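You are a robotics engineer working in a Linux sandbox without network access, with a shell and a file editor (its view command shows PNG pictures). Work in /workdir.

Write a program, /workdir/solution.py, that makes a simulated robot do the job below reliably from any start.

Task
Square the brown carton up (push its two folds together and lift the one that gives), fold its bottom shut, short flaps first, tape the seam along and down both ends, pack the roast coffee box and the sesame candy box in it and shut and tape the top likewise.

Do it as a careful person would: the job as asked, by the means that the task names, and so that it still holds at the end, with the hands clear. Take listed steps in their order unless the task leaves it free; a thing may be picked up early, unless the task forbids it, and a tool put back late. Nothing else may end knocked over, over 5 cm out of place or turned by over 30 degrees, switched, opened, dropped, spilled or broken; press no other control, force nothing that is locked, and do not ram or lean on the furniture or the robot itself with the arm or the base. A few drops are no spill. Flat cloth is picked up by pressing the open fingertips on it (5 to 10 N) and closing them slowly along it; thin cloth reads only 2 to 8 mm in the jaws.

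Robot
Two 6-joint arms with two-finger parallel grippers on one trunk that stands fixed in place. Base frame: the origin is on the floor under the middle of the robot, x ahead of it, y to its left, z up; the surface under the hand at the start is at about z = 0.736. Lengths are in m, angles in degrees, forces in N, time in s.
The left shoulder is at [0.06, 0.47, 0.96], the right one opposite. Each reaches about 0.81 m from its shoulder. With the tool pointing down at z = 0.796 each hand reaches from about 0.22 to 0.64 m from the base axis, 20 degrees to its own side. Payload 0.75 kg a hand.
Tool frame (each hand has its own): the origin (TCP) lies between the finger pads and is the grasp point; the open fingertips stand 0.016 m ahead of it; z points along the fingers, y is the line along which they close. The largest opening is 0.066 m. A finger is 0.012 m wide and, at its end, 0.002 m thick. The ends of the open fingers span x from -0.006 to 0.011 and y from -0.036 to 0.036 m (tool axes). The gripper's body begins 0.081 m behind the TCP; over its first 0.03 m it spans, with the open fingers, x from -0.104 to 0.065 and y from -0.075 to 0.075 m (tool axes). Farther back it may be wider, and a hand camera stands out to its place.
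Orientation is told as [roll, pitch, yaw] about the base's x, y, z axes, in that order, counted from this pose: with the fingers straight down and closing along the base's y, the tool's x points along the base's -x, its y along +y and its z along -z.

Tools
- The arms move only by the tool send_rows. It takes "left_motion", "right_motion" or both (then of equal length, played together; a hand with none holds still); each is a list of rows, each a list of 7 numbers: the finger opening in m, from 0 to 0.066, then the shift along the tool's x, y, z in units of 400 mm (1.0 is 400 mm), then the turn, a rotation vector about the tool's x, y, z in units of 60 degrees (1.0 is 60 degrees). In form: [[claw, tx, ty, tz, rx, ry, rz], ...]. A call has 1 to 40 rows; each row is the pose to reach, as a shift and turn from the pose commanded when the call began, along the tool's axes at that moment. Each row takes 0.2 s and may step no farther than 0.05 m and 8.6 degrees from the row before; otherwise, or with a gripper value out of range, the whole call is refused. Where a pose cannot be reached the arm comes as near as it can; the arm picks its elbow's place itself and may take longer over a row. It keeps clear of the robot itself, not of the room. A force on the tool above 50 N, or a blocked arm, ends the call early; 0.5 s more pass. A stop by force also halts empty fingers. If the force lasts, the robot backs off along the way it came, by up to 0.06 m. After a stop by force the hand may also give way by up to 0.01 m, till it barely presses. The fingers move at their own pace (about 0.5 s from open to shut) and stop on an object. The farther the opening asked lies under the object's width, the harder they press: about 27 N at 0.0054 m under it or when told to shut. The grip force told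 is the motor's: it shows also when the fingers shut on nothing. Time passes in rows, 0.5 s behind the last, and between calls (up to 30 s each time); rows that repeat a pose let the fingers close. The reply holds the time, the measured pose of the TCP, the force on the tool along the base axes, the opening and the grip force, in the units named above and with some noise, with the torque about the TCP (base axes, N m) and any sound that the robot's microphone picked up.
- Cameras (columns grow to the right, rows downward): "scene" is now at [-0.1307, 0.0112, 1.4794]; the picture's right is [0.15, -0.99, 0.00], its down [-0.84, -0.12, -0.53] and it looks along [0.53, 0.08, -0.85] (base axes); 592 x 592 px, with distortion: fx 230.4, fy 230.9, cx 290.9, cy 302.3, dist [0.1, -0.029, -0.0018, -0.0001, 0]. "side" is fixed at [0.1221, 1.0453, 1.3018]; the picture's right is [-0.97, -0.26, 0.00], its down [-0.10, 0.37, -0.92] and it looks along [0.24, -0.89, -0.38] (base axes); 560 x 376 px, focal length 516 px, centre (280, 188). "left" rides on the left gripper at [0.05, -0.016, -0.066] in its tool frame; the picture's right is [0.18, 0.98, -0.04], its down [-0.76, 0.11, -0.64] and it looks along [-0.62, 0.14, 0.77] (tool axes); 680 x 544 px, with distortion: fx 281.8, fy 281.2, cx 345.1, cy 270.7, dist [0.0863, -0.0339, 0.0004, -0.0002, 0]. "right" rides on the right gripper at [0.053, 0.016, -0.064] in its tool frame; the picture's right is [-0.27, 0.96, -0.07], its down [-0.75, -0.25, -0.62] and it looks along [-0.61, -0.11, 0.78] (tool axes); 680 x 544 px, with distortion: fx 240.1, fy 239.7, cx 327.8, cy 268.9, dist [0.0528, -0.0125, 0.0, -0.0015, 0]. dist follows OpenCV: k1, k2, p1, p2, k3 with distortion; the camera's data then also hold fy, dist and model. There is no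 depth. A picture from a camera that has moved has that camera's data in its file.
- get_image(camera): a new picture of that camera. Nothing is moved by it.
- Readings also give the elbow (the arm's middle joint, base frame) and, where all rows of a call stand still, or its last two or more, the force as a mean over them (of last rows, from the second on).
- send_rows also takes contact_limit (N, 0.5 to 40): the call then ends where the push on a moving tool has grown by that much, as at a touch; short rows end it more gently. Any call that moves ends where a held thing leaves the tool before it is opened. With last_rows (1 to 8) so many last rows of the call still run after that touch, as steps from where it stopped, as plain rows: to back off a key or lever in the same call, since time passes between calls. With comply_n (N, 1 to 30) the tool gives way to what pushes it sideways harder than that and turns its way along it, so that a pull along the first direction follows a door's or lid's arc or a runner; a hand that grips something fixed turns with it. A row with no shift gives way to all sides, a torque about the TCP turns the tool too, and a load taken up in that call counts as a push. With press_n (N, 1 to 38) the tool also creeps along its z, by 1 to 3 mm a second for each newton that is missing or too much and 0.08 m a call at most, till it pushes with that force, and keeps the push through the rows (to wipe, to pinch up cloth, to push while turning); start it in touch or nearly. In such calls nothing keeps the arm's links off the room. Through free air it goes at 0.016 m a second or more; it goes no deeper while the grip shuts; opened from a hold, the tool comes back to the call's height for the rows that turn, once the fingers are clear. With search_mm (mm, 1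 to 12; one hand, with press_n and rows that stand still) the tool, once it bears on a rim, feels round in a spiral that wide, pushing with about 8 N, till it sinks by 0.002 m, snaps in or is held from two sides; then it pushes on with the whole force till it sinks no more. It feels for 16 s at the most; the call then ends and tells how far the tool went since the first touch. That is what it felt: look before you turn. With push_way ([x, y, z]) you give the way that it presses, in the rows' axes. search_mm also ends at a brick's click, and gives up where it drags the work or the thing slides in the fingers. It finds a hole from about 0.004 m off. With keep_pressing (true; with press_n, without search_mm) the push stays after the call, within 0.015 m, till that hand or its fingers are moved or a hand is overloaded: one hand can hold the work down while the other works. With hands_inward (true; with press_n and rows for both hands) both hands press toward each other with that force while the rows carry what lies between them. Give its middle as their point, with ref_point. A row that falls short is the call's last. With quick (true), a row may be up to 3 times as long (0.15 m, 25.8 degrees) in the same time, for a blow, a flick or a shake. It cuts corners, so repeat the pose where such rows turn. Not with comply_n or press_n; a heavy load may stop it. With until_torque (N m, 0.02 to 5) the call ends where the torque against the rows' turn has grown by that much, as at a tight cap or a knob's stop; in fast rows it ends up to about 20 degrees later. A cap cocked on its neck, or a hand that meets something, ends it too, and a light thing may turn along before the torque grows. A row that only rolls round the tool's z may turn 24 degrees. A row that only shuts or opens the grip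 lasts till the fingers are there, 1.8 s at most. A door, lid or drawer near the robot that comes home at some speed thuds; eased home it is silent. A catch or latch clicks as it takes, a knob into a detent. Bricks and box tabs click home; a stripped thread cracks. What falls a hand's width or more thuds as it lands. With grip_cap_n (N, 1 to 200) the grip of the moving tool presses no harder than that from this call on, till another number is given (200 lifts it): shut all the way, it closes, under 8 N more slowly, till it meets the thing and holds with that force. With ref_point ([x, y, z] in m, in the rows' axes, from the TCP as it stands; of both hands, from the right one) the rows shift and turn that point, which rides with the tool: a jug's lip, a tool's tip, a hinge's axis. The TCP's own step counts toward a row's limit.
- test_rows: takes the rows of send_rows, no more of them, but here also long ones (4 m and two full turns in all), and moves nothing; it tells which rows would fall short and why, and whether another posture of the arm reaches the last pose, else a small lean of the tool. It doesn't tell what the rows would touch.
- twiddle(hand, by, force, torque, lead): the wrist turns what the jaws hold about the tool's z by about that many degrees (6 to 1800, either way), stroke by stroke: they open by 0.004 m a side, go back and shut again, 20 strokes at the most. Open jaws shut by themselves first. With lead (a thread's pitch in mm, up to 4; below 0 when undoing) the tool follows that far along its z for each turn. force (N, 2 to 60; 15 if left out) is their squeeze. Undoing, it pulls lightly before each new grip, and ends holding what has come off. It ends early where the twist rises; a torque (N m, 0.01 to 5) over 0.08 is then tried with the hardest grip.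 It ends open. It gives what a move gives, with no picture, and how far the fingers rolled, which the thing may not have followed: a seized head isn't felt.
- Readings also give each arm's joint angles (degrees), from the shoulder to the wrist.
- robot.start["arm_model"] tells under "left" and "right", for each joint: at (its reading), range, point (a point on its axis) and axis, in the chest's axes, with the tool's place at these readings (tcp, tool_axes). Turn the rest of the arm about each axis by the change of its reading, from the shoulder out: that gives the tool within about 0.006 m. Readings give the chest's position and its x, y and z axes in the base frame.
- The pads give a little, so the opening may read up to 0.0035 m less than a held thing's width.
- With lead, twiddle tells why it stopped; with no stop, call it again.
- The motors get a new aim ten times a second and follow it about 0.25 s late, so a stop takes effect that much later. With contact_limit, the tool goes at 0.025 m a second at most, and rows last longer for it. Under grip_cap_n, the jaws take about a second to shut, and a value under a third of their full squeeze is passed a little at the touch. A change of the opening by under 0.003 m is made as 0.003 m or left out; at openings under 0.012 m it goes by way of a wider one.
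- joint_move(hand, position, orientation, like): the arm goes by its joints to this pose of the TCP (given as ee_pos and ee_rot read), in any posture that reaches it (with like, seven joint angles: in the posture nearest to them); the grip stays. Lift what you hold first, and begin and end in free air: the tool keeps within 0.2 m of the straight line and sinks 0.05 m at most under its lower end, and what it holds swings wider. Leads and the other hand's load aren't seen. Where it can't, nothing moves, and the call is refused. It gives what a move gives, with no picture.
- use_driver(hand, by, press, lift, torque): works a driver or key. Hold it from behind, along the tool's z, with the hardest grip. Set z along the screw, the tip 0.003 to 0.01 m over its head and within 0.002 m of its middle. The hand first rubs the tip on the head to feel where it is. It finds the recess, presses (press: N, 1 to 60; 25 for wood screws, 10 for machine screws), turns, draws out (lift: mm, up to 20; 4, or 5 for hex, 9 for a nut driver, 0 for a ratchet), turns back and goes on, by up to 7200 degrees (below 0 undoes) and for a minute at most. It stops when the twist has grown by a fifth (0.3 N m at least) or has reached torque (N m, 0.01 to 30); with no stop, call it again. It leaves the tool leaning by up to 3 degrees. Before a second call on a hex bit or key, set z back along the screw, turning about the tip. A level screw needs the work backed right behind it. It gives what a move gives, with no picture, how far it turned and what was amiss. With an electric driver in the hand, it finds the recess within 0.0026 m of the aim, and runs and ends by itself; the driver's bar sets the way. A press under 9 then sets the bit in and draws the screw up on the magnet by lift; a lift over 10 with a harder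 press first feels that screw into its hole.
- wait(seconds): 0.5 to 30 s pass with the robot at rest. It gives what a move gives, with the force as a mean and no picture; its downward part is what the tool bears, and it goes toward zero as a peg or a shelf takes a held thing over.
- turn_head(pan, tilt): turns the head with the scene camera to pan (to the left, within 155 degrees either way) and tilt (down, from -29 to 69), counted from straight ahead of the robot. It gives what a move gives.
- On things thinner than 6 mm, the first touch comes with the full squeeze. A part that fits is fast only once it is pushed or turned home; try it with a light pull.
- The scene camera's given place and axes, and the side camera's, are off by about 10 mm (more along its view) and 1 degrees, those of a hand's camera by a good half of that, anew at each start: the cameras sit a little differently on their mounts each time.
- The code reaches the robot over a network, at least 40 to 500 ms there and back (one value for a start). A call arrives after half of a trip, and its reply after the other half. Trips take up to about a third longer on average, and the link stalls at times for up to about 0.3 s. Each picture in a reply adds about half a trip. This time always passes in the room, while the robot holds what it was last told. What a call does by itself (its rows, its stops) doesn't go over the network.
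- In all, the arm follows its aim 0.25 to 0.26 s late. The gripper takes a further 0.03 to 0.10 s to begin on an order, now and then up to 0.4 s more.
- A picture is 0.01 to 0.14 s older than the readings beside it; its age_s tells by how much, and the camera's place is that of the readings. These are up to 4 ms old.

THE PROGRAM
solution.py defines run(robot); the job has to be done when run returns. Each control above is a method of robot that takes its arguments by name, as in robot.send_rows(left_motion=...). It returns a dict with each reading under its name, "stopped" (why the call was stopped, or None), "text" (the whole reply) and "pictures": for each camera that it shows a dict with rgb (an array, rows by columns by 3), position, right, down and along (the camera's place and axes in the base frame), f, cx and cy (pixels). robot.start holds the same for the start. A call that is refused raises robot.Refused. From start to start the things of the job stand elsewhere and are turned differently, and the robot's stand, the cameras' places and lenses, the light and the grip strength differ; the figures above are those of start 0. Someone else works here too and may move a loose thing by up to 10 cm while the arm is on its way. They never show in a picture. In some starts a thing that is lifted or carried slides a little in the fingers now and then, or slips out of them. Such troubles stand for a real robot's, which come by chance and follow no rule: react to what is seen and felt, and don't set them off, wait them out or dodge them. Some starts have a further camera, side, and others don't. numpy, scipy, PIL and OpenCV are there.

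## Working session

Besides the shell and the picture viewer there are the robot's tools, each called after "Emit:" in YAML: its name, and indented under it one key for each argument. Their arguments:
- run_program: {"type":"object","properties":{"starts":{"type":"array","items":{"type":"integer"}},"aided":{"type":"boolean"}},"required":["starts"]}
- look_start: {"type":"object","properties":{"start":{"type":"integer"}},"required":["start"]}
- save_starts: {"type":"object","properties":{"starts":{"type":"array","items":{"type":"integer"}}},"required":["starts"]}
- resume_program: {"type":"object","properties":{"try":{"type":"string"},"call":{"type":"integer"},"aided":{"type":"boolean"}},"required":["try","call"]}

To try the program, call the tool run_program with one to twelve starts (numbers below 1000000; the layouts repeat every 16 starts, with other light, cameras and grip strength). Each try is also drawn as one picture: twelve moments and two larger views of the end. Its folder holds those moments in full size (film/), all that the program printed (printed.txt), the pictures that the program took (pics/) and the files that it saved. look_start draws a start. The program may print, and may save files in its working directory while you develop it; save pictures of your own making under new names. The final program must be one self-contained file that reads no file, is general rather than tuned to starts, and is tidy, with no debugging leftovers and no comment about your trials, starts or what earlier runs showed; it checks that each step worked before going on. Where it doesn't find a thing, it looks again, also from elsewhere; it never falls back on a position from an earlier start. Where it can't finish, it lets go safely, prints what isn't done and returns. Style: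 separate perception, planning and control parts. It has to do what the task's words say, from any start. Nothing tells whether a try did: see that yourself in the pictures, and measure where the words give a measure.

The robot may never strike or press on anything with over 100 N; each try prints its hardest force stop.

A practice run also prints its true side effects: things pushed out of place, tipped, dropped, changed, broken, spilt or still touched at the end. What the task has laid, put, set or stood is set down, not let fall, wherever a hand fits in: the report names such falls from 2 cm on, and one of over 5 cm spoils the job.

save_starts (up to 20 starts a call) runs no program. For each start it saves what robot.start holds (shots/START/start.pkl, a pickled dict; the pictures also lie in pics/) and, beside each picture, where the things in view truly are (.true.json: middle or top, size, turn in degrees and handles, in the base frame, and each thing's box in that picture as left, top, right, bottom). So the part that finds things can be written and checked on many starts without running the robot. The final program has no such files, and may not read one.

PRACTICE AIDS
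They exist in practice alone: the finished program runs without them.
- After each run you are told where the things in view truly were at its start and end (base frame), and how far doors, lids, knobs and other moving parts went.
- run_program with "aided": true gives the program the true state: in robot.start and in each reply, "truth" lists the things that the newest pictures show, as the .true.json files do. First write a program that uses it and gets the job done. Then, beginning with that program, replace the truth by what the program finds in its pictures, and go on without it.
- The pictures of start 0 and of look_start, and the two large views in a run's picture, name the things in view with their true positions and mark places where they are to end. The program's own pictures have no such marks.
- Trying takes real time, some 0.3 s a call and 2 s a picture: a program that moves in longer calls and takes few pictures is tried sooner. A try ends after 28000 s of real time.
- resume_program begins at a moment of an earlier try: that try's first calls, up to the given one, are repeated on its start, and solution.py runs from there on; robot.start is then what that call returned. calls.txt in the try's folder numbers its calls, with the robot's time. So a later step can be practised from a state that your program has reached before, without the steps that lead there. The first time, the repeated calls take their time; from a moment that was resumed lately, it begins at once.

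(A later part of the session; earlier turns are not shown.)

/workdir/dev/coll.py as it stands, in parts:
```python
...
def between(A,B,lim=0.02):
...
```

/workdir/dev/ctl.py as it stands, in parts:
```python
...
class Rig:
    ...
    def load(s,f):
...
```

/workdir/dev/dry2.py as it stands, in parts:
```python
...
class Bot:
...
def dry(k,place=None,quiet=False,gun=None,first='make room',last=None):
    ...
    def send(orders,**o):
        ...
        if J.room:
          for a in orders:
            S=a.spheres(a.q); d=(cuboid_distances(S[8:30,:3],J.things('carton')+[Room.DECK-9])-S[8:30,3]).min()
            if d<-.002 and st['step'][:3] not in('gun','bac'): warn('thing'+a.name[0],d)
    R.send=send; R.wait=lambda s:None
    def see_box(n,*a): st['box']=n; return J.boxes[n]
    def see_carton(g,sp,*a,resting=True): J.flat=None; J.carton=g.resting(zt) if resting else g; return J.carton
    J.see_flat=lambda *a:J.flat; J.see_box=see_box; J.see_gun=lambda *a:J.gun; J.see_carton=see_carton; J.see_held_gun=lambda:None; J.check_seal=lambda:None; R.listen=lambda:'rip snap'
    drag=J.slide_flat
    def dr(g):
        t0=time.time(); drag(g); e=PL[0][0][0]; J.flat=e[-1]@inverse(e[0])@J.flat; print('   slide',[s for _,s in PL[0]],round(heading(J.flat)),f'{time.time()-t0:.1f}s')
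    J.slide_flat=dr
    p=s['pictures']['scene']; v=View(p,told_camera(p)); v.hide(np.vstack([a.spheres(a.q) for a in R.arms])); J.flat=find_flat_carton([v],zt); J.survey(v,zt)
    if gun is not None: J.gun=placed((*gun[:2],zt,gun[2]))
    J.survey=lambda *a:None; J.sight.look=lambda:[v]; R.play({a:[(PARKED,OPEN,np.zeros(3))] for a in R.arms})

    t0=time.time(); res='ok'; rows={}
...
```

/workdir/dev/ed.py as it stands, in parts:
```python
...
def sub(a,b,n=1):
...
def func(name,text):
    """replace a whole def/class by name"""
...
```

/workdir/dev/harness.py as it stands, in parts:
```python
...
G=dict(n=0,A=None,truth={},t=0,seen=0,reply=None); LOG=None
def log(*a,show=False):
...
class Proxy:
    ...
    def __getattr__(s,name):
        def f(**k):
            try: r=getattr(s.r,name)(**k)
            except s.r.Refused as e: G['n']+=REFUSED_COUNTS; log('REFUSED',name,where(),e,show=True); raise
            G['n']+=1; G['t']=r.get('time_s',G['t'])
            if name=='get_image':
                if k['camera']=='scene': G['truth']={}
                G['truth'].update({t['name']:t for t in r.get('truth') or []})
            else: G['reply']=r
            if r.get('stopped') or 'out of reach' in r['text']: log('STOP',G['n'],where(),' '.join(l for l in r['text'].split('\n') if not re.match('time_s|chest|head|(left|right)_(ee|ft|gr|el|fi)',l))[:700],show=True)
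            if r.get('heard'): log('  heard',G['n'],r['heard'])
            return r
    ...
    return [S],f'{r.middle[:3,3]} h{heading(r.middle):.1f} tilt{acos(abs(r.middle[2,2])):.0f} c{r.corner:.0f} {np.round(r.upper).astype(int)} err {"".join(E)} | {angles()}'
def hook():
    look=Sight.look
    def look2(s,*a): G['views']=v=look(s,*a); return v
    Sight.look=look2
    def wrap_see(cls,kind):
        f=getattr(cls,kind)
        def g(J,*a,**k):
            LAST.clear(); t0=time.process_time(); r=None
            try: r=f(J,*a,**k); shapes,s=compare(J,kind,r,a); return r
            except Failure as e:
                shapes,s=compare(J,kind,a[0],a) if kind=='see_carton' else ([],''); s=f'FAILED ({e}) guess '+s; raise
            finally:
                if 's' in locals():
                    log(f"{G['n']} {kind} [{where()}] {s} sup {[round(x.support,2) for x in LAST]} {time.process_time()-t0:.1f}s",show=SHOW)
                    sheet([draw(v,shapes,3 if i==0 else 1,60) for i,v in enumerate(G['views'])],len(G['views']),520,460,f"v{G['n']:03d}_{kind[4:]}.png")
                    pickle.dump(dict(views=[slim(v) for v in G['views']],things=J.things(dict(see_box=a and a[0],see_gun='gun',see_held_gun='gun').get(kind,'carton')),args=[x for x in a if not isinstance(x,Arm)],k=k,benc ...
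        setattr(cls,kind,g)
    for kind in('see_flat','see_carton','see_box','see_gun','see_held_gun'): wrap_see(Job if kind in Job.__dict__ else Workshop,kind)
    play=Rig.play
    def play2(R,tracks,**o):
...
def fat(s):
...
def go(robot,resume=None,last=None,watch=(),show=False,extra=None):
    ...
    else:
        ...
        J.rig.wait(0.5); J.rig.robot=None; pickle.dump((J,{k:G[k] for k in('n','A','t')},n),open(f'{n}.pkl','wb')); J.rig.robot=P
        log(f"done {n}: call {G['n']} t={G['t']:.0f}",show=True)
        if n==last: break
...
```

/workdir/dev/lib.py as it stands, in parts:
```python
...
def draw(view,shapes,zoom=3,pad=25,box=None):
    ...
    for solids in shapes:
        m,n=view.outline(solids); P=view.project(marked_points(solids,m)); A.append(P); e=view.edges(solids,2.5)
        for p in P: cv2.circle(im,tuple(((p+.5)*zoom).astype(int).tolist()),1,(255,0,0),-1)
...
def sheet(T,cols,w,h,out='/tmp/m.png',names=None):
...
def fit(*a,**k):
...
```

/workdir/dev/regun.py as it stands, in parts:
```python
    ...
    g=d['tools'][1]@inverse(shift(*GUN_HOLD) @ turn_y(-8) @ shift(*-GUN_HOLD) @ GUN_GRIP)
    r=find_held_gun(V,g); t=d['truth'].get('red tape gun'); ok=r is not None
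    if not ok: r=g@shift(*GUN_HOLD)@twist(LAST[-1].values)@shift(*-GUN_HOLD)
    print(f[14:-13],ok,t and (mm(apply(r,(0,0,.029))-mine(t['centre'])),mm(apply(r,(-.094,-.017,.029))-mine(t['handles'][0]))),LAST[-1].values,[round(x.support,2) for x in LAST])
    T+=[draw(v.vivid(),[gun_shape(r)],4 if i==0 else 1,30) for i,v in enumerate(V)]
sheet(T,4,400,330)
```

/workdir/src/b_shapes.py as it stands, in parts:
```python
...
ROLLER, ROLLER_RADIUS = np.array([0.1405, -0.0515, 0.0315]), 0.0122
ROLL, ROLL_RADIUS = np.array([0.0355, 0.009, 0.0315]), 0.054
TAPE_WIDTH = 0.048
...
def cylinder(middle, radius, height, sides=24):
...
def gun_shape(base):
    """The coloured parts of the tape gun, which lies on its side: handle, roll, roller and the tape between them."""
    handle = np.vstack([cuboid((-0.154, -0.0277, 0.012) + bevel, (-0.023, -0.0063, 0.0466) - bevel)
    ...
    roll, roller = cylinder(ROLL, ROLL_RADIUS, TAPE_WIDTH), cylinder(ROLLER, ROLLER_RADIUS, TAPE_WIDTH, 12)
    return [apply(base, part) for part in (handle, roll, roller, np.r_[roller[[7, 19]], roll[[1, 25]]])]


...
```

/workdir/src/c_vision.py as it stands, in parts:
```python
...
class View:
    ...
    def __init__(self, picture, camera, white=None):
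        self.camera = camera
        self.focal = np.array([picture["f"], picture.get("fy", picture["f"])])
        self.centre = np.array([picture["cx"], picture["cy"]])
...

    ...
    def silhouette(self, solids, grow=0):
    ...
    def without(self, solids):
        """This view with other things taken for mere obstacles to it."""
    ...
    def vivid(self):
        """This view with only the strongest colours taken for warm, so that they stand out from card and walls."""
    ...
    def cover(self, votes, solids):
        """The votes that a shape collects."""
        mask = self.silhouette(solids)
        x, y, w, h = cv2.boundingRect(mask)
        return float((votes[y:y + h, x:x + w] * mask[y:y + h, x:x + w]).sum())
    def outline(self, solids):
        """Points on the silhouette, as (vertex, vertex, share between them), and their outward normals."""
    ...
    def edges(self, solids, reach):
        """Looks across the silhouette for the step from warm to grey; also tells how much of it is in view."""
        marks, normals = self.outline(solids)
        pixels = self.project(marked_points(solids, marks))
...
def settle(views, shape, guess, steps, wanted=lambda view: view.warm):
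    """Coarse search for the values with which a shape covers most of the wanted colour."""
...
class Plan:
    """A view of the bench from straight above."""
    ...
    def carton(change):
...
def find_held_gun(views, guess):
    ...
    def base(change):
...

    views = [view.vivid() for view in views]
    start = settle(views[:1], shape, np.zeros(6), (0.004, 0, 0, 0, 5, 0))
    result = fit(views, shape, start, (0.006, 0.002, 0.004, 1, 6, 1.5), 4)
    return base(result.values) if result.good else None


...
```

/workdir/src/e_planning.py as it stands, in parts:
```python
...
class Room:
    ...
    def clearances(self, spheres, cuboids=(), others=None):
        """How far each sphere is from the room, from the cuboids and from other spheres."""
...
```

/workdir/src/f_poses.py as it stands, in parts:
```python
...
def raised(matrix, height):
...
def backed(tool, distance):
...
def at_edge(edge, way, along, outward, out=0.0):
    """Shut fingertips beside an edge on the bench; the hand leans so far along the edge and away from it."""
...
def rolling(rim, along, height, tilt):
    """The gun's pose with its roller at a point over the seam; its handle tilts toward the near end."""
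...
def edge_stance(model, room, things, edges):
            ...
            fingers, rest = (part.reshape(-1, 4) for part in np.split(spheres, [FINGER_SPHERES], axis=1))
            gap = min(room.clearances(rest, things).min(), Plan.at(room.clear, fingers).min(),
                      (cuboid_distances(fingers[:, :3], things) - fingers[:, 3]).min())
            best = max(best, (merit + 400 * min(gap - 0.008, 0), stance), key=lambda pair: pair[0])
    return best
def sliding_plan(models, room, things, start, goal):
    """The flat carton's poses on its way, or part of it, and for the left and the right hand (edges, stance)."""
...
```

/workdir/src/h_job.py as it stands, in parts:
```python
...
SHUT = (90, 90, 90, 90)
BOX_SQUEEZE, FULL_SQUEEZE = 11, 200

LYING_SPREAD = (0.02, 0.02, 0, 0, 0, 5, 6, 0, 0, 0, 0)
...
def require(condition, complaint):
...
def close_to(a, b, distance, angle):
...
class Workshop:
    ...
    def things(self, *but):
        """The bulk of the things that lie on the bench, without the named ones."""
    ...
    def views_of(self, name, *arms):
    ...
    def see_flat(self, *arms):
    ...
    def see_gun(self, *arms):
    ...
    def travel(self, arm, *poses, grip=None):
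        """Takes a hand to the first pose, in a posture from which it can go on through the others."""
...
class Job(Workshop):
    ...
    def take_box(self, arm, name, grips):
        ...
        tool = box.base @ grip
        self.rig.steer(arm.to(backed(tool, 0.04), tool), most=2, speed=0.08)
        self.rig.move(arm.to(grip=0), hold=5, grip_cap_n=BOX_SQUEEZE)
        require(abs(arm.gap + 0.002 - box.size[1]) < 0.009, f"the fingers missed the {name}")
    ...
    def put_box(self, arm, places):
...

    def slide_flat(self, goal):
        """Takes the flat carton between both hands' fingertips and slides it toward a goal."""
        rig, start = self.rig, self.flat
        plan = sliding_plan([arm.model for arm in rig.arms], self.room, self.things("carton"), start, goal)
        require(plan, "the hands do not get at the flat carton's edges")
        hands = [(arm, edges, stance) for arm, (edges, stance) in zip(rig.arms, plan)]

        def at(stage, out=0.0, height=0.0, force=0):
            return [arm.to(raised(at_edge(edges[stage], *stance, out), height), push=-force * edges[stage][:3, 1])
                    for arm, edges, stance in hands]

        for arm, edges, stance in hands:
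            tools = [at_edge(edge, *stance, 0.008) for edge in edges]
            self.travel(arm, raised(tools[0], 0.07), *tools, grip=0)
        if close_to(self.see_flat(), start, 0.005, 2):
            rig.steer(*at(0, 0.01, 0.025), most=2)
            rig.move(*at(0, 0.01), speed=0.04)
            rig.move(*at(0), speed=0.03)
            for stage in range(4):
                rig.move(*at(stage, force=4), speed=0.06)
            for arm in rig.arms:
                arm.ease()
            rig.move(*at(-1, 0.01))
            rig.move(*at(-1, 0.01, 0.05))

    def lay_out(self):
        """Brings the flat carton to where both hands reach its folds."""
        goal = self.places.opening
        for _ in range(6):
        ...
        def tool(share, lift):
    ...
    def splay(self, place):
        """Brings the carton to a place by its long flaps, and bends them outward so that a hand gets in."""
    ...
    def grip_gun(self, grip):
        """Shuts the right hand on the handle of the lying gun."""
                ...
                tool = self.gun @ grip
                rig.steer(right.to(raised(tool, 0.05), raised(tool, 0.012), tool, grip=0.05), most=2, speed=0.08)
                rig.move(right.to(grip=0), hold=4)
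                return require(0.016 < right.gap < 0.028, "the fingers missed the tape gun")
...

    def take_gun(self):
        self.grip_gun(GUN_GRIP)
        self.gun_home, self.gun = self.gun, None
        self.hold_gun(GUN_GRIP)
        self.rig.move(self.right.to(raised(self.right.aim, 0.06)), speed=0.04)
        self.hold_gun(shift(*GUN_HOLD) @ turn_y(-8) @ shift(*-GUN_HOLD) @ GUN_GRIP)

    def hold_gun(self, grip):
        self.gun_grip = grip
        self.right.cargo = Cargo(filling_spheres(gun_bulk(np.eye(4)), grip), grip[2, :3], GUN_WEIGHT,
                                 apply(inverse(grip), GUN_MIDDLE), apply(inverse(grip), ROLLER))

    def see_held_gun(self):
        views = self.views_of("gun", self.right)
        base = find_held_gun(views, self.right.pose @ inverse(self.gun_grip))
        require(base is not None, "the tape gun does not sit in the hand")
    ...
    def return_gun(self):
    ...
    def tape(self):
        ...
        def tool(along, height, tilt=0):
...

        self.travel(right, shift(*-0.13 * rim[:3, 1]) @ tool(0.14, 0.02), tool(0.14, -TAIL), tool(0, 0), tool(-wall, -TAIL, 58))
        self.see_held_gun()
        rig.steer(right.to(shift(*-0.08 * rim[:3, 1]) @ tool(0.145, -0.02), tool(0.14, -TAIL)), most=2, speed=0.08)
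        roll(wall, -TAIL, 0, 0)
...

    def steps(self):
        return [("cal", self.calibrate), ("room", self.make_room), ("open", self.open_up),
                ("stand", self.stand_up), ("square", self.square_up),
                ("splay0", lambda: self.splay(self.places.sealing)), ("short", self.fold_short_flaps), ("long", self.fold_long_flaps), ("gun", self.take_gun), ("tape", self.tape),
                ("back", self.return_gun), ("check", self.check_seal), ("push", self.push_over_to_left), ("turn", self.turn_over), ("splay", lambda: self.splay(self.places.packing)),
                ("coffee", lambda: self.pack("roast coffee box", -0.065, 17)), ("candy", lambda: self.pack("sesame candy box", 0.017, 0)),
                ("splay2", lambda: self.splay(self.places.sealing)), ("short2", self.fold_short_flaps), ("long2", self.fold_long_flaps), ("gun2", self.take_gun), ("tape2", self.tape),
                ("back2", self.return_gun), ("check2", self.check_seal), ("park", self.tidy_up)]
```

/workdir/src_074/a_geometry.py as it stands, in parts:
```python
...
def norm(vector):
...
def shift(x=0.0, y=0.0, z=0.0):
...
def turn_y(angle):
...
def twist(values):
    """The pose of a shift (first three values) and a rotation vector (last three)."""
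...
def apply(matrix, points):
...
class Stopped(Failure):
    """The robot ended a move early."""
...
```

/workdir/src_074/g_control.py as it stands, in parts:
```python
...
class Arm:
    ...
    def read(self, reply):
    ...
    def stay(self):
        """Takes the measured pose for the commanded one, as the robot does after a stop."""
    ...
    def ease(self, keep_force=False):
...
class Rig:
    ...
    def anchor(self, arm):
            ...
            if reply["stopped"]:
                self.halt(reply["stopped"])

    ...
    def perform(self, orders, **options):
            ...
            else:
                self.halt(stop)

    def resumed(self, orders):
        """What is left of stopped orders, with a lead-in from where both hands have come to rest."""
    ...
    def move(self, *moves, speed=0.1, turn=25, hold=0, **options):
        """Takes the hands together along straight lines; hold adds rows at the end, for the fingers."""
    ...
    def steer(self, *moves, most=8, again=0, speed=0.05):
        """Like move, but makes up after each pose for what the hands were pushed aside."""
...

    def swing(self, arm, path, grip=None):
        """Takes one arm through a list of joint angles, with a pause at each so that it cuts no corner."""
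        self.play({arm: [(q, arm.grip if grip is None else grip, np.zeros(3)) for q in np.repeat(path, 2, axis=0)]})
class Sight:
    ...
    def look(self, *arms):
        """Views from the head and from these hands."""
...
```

View /tmp/m.png

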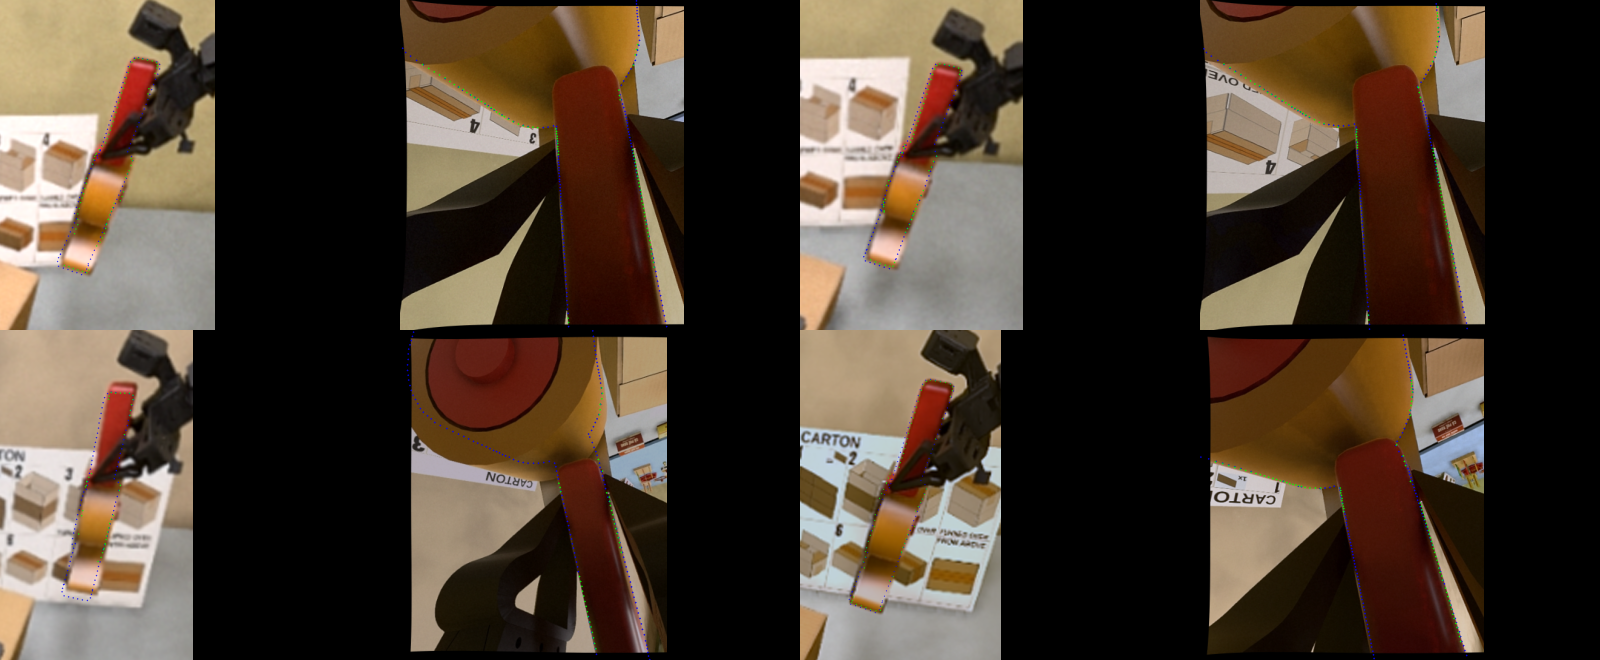

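```bash
cd /workdir/dev; python3 - <<'EOF'
from ed import *
func('vivid','''
    def reds(self, parts):
        """This view with nothing but red taken for warm, to be compared with a shape's first few parts."""
        other, redness = copy(self), self.rgb[..., 0] - 1.7 * self.rgb[..., 1]
        other.tint, other.warm, other.parts = redness.clip(min=-0.05), redness > 0.1, parts
        return other
''')
sub("        self.camera = camera\n        self.focal","        self.camera, self.parts = camera, None\n        self.focal")
sub("""        mask = self.silhouette(solids)
        x, y, w, h""","""        mask = self.silhouette(solids[:self.parts])
        x, y, w, h""")
sub("marks, normals = self.outline(solids)","marks, normals = self.outline(solids[:self.parts])")
sub('''    """The coloured parts of the tape gun, which lies on its side: handle, roll, roller and the tape between them."""''',
'''    """The coloured parts of the tape gun, which lies on its side: handle, hub, roll, roller and the tape between."""''')
sub("""    return [apply(base, part) for part in (handle, roll, roller,""","""    hub = cylinder(ROLL + 0.025 * Z, HUB_RADIUS, 0.001)
    return [apply(base, part) for part in (handle, hub, roll, roller,""")
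sub("ROLL, ROLL_RADIUS = np.array([0.0355, 0.009, 0.0315]), 0.054","ROLL, ROLL_RADIUS, HUB_RADIUS = np.array([0.0355, 0.009, 0.0315]), 0.054, 0.036")
EOF
sed -i 's/m,n=view.outline(solids)/m,n=view.outline(solids[:view.parts])/' lib.py
python3 - <<'EOF'
from harness import *
import glob,lib
T=[]
for f in sorted(glob.glob('/workdir/runs/07*/v*[0-9]_gun.pkl')+glob.glob('/workdir/runs/069*/v*[0-9]_gun.pkl')):
    d=pickle.load(open(f,'rb'))
    if len(d['views'])<2: continue
    V=[fat(s).without(d['things']) for s in d['views']]; r=d['result']
    def shape(c): return [gun_shape(r)[0],apply(r,cylinder(ROLL+(c[0],c[1],.025+c[2]),.036+c[3],.001))]
    W=V[1].reds(2); x=fit([W],shape,np.zeros(4),(.003,.003,0,.003),8); print(f[14:],x.values*1e3,x.support); T.append(draw(W,[shape(x.values)],2,30))
sheet(T,4,400,400)
EOF
```

```text
069_start1/v544_gun.pkl [-0.19  -0.432  0.     1.789] 0.8285714285714286
071_start0/v275_gun.pkl [-1.189 -0.178  0.     1.02 ] 0.78125
075_start4/v300_gun.pkl [-1.407  0.382  0.     0.373] 0.8898305084745762
075_start8/v068_gun.pkl [-2.143 -0.409  0.     0.251] 0.5729166666666666
```

View /tmp/m.png

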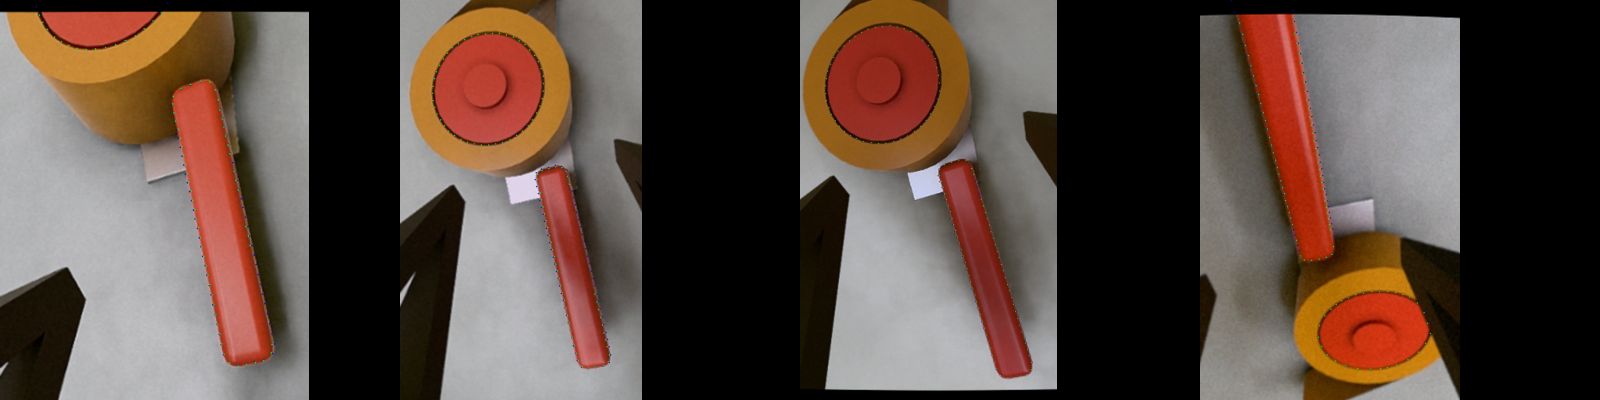

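```bash
cd /workdir/dev; python3 - <<'EOF'
from ed import *
sub("0.054, 0.036","0.054, 0.0365")
sub('''    views = [view.vivid() for view in views]
    start = settle(views[:1], shape, np.zeros(6), (0.004, 0, 0, 0, 5, 0))
    result = fit(views, shape, start, (0.006, 0.002, 0.004, 1, 6, 1.5), 4)
    return base(result.values) if result.good else None
''','''    reds, spread = [view.reds(2) for view in views], (0.006, 0.002, 0.004, 1, 6, 1.5)
    result = fit(reds, shape, settle(reds, shape, np.zeros(6), (0.004, 0, 0, 0, 5, 0)), spread, 4)
    return base(fit(reds + views, shape, result.values, spread, 3).values) if result.good else None
''')
EOF
sed -i 's/v.vivid()/v.reds(2)/; s/LAST\[-1\].values,/[x.values for x in LAST],apply(inverse(V[1].camera),gun_shape(r)[0])[:,2].min(),/' regun.py; python3 regun.py 069 07 | sed 's/array//g'
```

```text
069_start1/v283 True (([ 1,  2, -2]), ([-1,  1, -1])) [([ 0.005,  0.001, -0.003,  0.319, -0.158, -0.595]), ([ 0.003,  0.001, -0.001,  1.56 ,  1.674,  0.864])] 0.020763325951954736 [0.54, 0.35]
069_start1/v555 True (([1, 2, 0]), ([-2,  1,  0])) [([ 0.003,  0.001, -0.001,  1.165,  3.063, -0.814]), ([ 0.002, -0.   , -0.   , -0.079,  0.933,  0.713])] 0.02046661974672831 [0.7, 0.44]
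071_start0/v285 False (([ 3,  5, -4]), ([ 2,  3, -4])) [([ 0.004,  0.   , -0.002,  2.687, -4.246,  1.138])] 0.054997307843876464 [0.36]
075_start4/v310 True (([ 4,  2, -1]), ([ 2,  2, -1])) [([ 0.002,  0.   , -0.   , -0.053,  0.704,  0.414]), ([ 0.001,  0.   , -0.   ,  0.075,  0.645,  0.488])] 0.020615585046857593 [0.68, 0.55]
```

View /tmp/m.png

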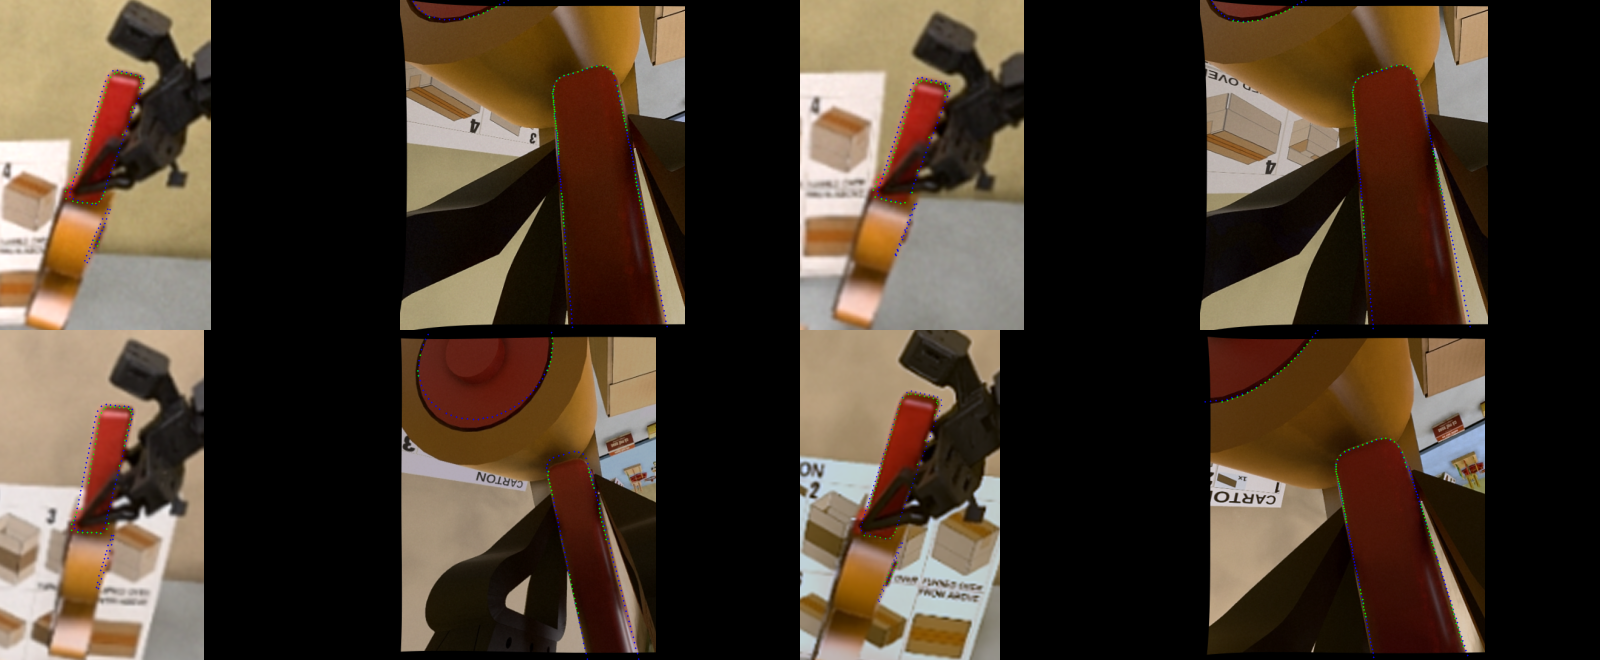

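```bash
cd /workdir/dev; python3 - <<'EOF'
from ed import *
func('find_held_gun','''
def find_held_gun(view, guess):
    """The base of the gun in the hand, where it may have slid and swung between the fingers, or None."""
    def base(change):
        return guess @ shift(*GUN_HOLD) @ twist(change) @ shift(*-GUN_HOLD)

    def shape(change):
        return gun_shape(base(change))[:2]

    views = [view.reds()]
    start = settle(views, shape, np.zeros(6), (0.006, 0.002, 0.004, 0, 5, 2))
    result = fit(views, shape, start, (0.008, 0.003, 0.005, 1.5, 6, 2), 16)
    return base(result.values) if result.good else None
''')
func('reds','''
    def reds(self):
        """This view with nothing but red taken for warm."""
        other, redness = copy(self), self.rgb[..., 0] - 1.7 * self.rgb[..., 1]
        other.tint, other.warm = 1.5 * redness.clip(min=-0.04), redness > 0.1
        other.hidden = self.hidden & (self.rgb[..., 0] < 0.01)
        return other
''')
sub("        self.camera, self.parts = camera, None\n","        self.camera = camera\n")
sub("solids[:self.parts]","solids",2)
sub("""        views = self.views_of("gun", self.right)
        base = find_held_gun(views, self""","""        base = find_held_gun(self.sight.look(self.right)[1], self""")
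EOF
sed -i 's/solids\[:view.parts\]/solids/' lib.py
sed -i 's/v.reds(2),\[gun_shape(r)\]/v.reds() if i else v,[gun_shape(r)[:2 if i else 9]]/; s/find_held_gun(V,g)/find_held_gun(fat(d["views"][1]),g)/' regun.py; python3 regun.py 066 069 07 | sed 's/array//g'
```

```text
066_start1/v283 True (([ 0,  3, -3]), ([ 2,  4, -3])) [([ 0.005,  0.002, -0.003, -0.556, -0.906, -0.799])] 0.027662607778344617 [0.7]
069_start1/v283 True (([ 1,  3, -4]), ([ 2,  3, -3])) [([ 0.005,  0.001, -0.003, -0.224, -0.388, -0.799])] 0.0267674207230629 [0.68]
069_start1/v555 True (([ 1,  3, -3]), ([ 2,  4, -3])) [([ 0.005,  0.001, -0.003, -0.735, -0.913, -1.18 ])] 0.027460191303691206 [0.74]
071_start0/v285 True (([ 4,  6, -2]), ([ 6,  9, -2])) [([ 0.003,  0.001, -0.006,  0.802, -7.428,  0.735])] 0.0636968086260466 [0.61]
075_start4/v310 True (([ 4,  3, -2]), ([ 5,  4, -2])) [([ 0.003,  0.002, -0.002,  0.192, -1.298, -0.38 ])] 0.02671576960394398 [0.84]
```

View /tmp/m.png

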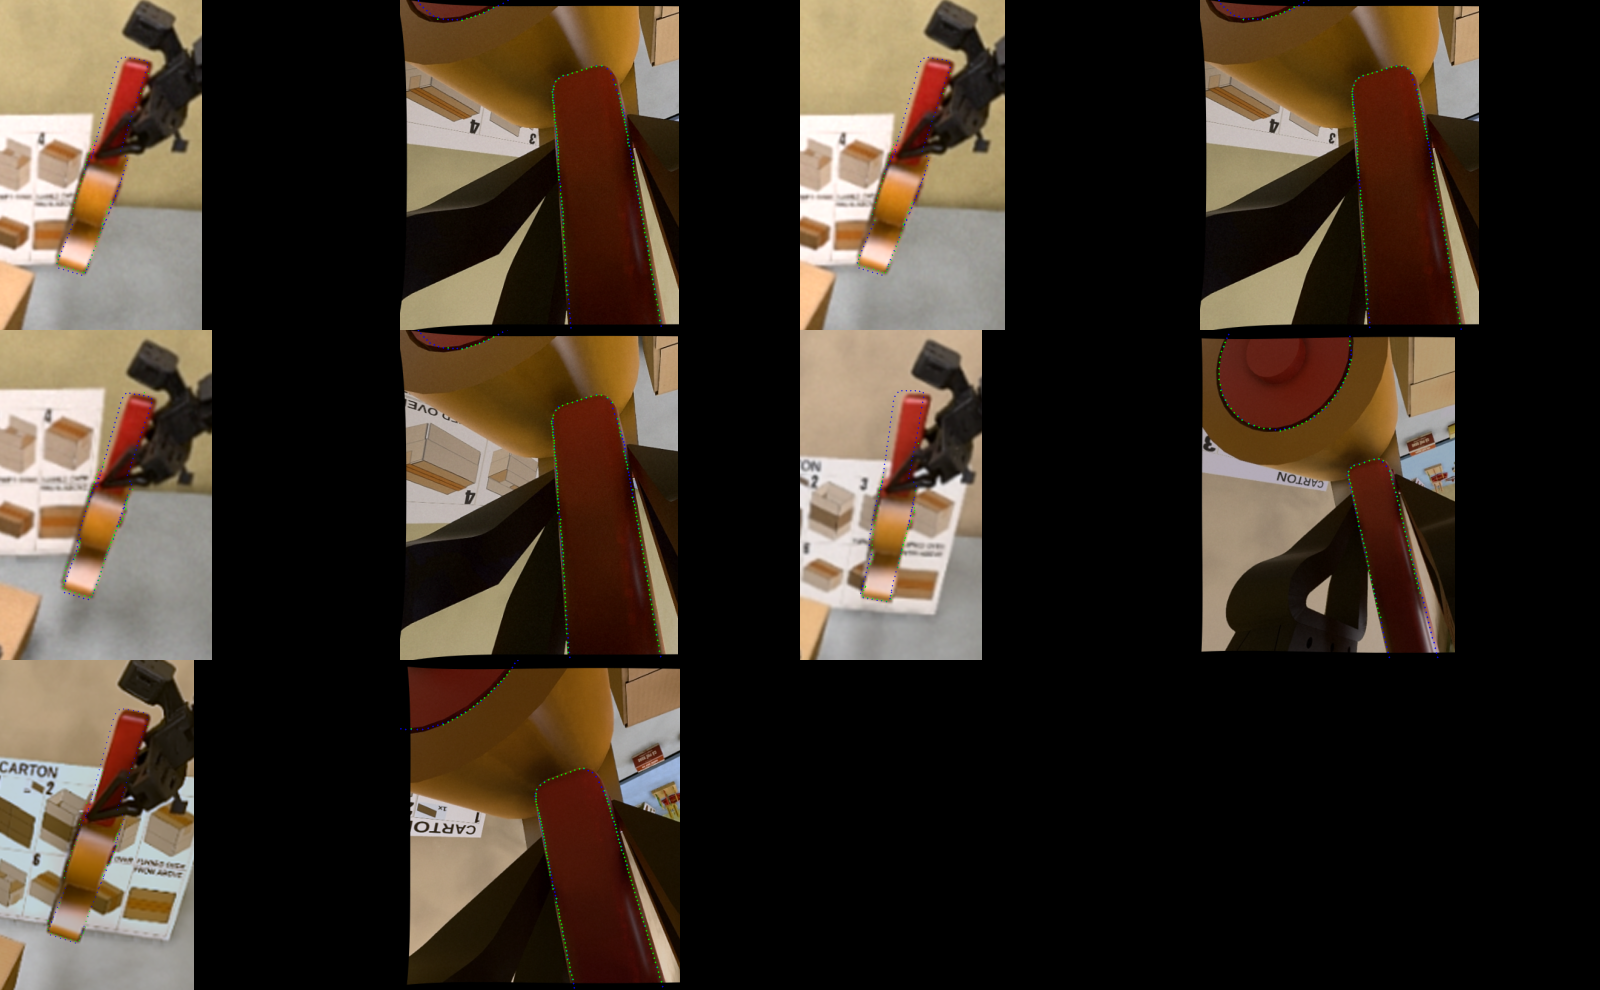

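```bash
cd /workdir/dev; python3 - <<'EOF'
from ed import *
func('halt','''
    def halt(self, reason, moving):
        """After a stop the arms that moved stay where they are, and the other one takes up its hold again."""
        for arm in self.arms:
            if arm in moving or arm.name + " hand" in reason:
                arm.stay()
        if self.send(self.resumed({})):
            for arm in self.arms:
                arm.stay()
        raise Stopped(reason)
''')
sub('self.halt(reply["stopped"])','self.halt(reply["stopped"], [arm])')
sub("self.halt(stop)","self.halt(stop, orders)")
sub('''    def swing(self, arm, path, grip=None):
        """Takes one''','''    def reach_down(self, arm, tool, grip=None):
        """Takes open fingers round a thing, feeling whether they come down on it."""
        self.move(arm.to(tool, grip=grip), speed=0.05, contact_limit=20)
        if norm(arm.lag) > 0.009:
            raise Stopped("the fingers came down on something")

    def swing(self, arm, path, grip=None):
        """Takes one''')
sub("""        self.rig.steer(arm.to(backed(tool, 0.04), tool), most=2, speed=0.08)
        self.rig.move(arm.to(grip=0), hold=5""","""        self.rig.steer(arm.to(backed(tool, 0.04)), most=2, speed=0.08)
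        self.rig.reach_down(arm, tool)
        self.rig.move(arm.to(grip=0), hold=5""")
sub("""                rig.steer(right.to(raised(tool, 0.05), raised(tool, 0.012), tool, grip=0.05), most=2, speed=0.08)
""","""                rig.steer(right.to(raised(tool, 0.055), grip=0.05), most=2, speed=0.08)
                rig.reach_down(right, tool)
""")
sub("def reach_down(self, arm, tool, grip=None)","def reach_down(self, arm, tool)"); sub("arm.to(tool, grip=grip), speed=0.05, contact","arm.to(tool), speed=0.05, contact")
func('slide_flat','''
    def slide_flat(self, goal):
        """Takes the flat carton between both hands' fingertips, just off the bench, and slides it toward a goal."""
        rig, start = self.rig, self.flat
        plan = sliding_plan([arm.model for arm in rig.arms], self.room, self.things("carton"), start, goal)
        require(plan, "the hands do not get at the flat carton's edges")

        def at(stage, out, heights, force=0):
            return [arm.to(raised(at_edge(edges[stage], *stance, out), height), push=-force * edges[stage][:3, 1])
                    for arm, (edges, stance), height in zip(rig.arms, plan, heights * np.ones(2))]

        for arm, (edges, stance) in zip(rig.arms, plan):
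            tools = [at_edge(edge, *stance, 0.008) for edge in edges]
            self.travel(arm, raised(tools[0], 0.07), *tools, grip=0)
        if not close_to(self.see_flat(), start, 0.005, 2):
            return
        rig.steer(*at(0, 0.01, 0.025), most=2)
        rig.move(*at(0, 0.01, -0.006), speed=0.03)
        touched = np.array([-0.006 - arm.lag[2] for arm in rig.arms])
        if touched.max() < 0.0075:
            rig.steer(*at(0, 0.01, touched + 0.003), most=2)
            for stage in range(4):
                rig.move(*at(stage, 0, touched + 0.003 + 0.002 * (stage > 0), force=4), speed=0.05 if stage else 0.02)
            for arm in rig.arms:
                arm.ease()
            rig.move(*at(-1, 0.012, touched + 0.004))
        rig.move(*(arm.to(raised(arm.aim, 0.05)) for arm in rig.arms))
''')
sub("""            gap = min(room.clearances(rest, things).min(), Plan.at(room.clear, fingers).min(),
""","""            gap = min(room.clearances(rest, things).min(), Plan.at(room.clear, fingers).min(),
                      Plan.at(room.inside, edges[0][:3, 3])[0] - 0.01,
""")
func('attempt','''
    def clear_hand(self, arm):
        """Sets down what the hand still holds, or else draws it back from what it touches."""
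        arm.ease()
        self.rig.move(arm.to(arm.pose, push=0))
        if arm.holds and arm.cargo.weight:
            self.rig.move(arm.to(raised(arm.aim, 0.03)), speed=0.05)
            return self.return_gun() if self.held_box is None else self.put_box(arm, [self.held_box[0].base])
        if arm.cargo.weight:
            self.held_box, self.gun_grip, arm.cargo = None, None, arm.NOTHING
        if arm.holds:
            self.rig.move(arm.to(grip=min(OPEN, arm.gap + 0.025)), hold=2)
        self.rig.move(arm.to(backed(arm.aim, 0.07)), speed=0.06, grip_cap_n=FULL_SQUEEZE)

    def let_go(self, arms):
        for action, arm in product((self.clear_hand, self.park), arms):
            with suppress(Failure):
                action(arm)

    def attempt(self, step, *arguments, arms=None):
        """Does a step; where it fails, the hands let go and begin it anew, a few times."""
        for left in range(TRIES, 0, -1):
            try:
                return step(*arguments)
            except Failure as failure:
                print("Trouble:", failure)
                self.let_go(arms or self.rig.arms)
                if left == 1:
                    raise
''')
sub("BOX_SQUEEZE, FULL_SQUEEZE = 11, 200","BOX_SQUEEZE, FULL_SQUEEZE = 11, 200\nTRIES = 3")
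func('take_gun','''
    def take_gun(self):
        """Brings the gun upright to the carton's far end."""
        self.see_gun()
        self.grip_gun(GUN_GRIP)
        self.gun_home, self.gun, rim = self.gun, None, self.carton.rim
        self.hold_gun(GUN_GRIP)
        self.rig.move(self.right.to(raised(self.right.aim, 0.06)), speed=0.04)
        self.hold_gun(shift(*GUN_HOLD) @ turn_y(-8) @ shift(*-GUN_HOLD) @ GUN_GRIP)
        way = (rolling(rim @ shift(y=-0.13), 0.14, 0.02, 0), rolling(rim, 0.14, -TAIL, 0), rolling(rim, 0, 0, 0), rolling(rim, -0.126, -TAIL, 58))
        self.travel(self.right, *(gun @ self.gun_grip for gun in way))
        self.see_held_gun()
''')
sub("""        self.travel(right, shift(*-0.13 * rim[:3, 1]) @ tool(0.14, 0.02), tool(0.14, -TAIL), tool(0, 0), tool(-wall, -TAIL, 58))
        self.see_held_gun()
""","")
func('steps','''
    def steps(self):
        A = self.attempt
        gun = lambda: A(self.take_gun, arms=[self.right])
        return [("cal", lambda: A(self.calibrate)), ("room", self.make_room), ("open", lambda: A(self.open_up)),
                ("stand", self.stand_up), ("square", self.square_up),
                ("splay0", lambda: self.splay(self.places.sealing)), ("short", self.fold_short_flaps), ("long", self.fold_long_flaps), ("gun", gun), ("tape", self.tape),
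                ("back", self.return_gun), ("check", self.check_seal), ("push", self.push_over_to_left), ("turn", self.turn_over), ("splay", lambda: self.splay(self.places.packing)),
                ("coffee", lambda: A(self.pack, "roast coffee box", -0.065, 17)), ("candy", lambda: A(self.pack, "sesame candy box", 0.017, 0)),
                ("splay2", lambda: self.splay(self.places.sealing)), ("short2", self.fold_short_flaps), ("long2", self.fold_long_flaps), ("gun2", gun), ("tape2", self.tape),
                ("back2", self.return_gun), ("check2", self.check_seal), ("park", self.tidy_up)]
''')
s=open('harness.py').read()
s=s.replace("""        log(f"done {n}: call {G['n']} t={G['t']:.0f}",show=True)""","""        log(f"done {n}: call {G['n']} t={G['t']:.0f}"); print(f"{n} {G['n']}",end=', ')""")
s=s.replace("def hook():\n","def hook():\n    lib.print=lambda *a:log(G['n'],*[str(x)[:90] for x in a],show=True)\n")
s=s.replace("(left|right)_(ee|ft|gr|el|fi)',l))[:700],show=True)","(left|right)_(ee|ft|gr|el|fi|jo)|.*joints allow|stops so far',l))[:200],show=True); log('   q',r.get('left_joint angles'),r.get('right_joint angles'))")
open('harness.py','w').write(s)
EOF
(python3 dry2.py 0 1 2 3 4 5 6 7 > /tmp/a.txt 2>&1 & python3 dry2.py 8 9 10 11 12 13 14 15 > /tmp/b.txt 2>&1; wait); cat /tmp/a.txt /tmp/b.txt | cut -c1-220 | grep -v "slide.*-100 "
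```

```text
0 0.385 0.04 ok 382c 2129r 7s 
1 0.385 0.04 ok 384c 2281r 8s 
2 0.398 0.04 ok 384c 2250r 8s 
3 0.398 0.04 ok 382c 2157r 7s 
4 0.385 0.085 ok 396c 2236r 10s open:thingr@661=-8
5 0.385 0.04 ok 400c 2213r 7s 
6 0.385 0.04 ok 384c 2335r 9s 
7 0.385 0.04 ok 396c 2269r 7s 
8 0.385 0.04 ok 403c 2456r 9s 
9 0.385 0.04 ok 383c 2222r 10s 
10 0.385 0.04 ok 382c 2157r 8s 
11 0.385 0.04 ok 382c 2210r 9s 
   slide [(-1, 20, 25), (1, 0, 25)] -163 2.0s
   slide [(1, 20, 25), (1, 0, 25)] -132 1.7s
12 0.385 0.04 ok 404c 2253r 11s room:deckl@155=-1
13 0.385 0.04 ok 384c 2202r 7s 
14 0.385 0.04 ok 402c 2337r 7s 
15 0.385 0.04 ok 383c 2233r 8s room:deckl@155=-3
```

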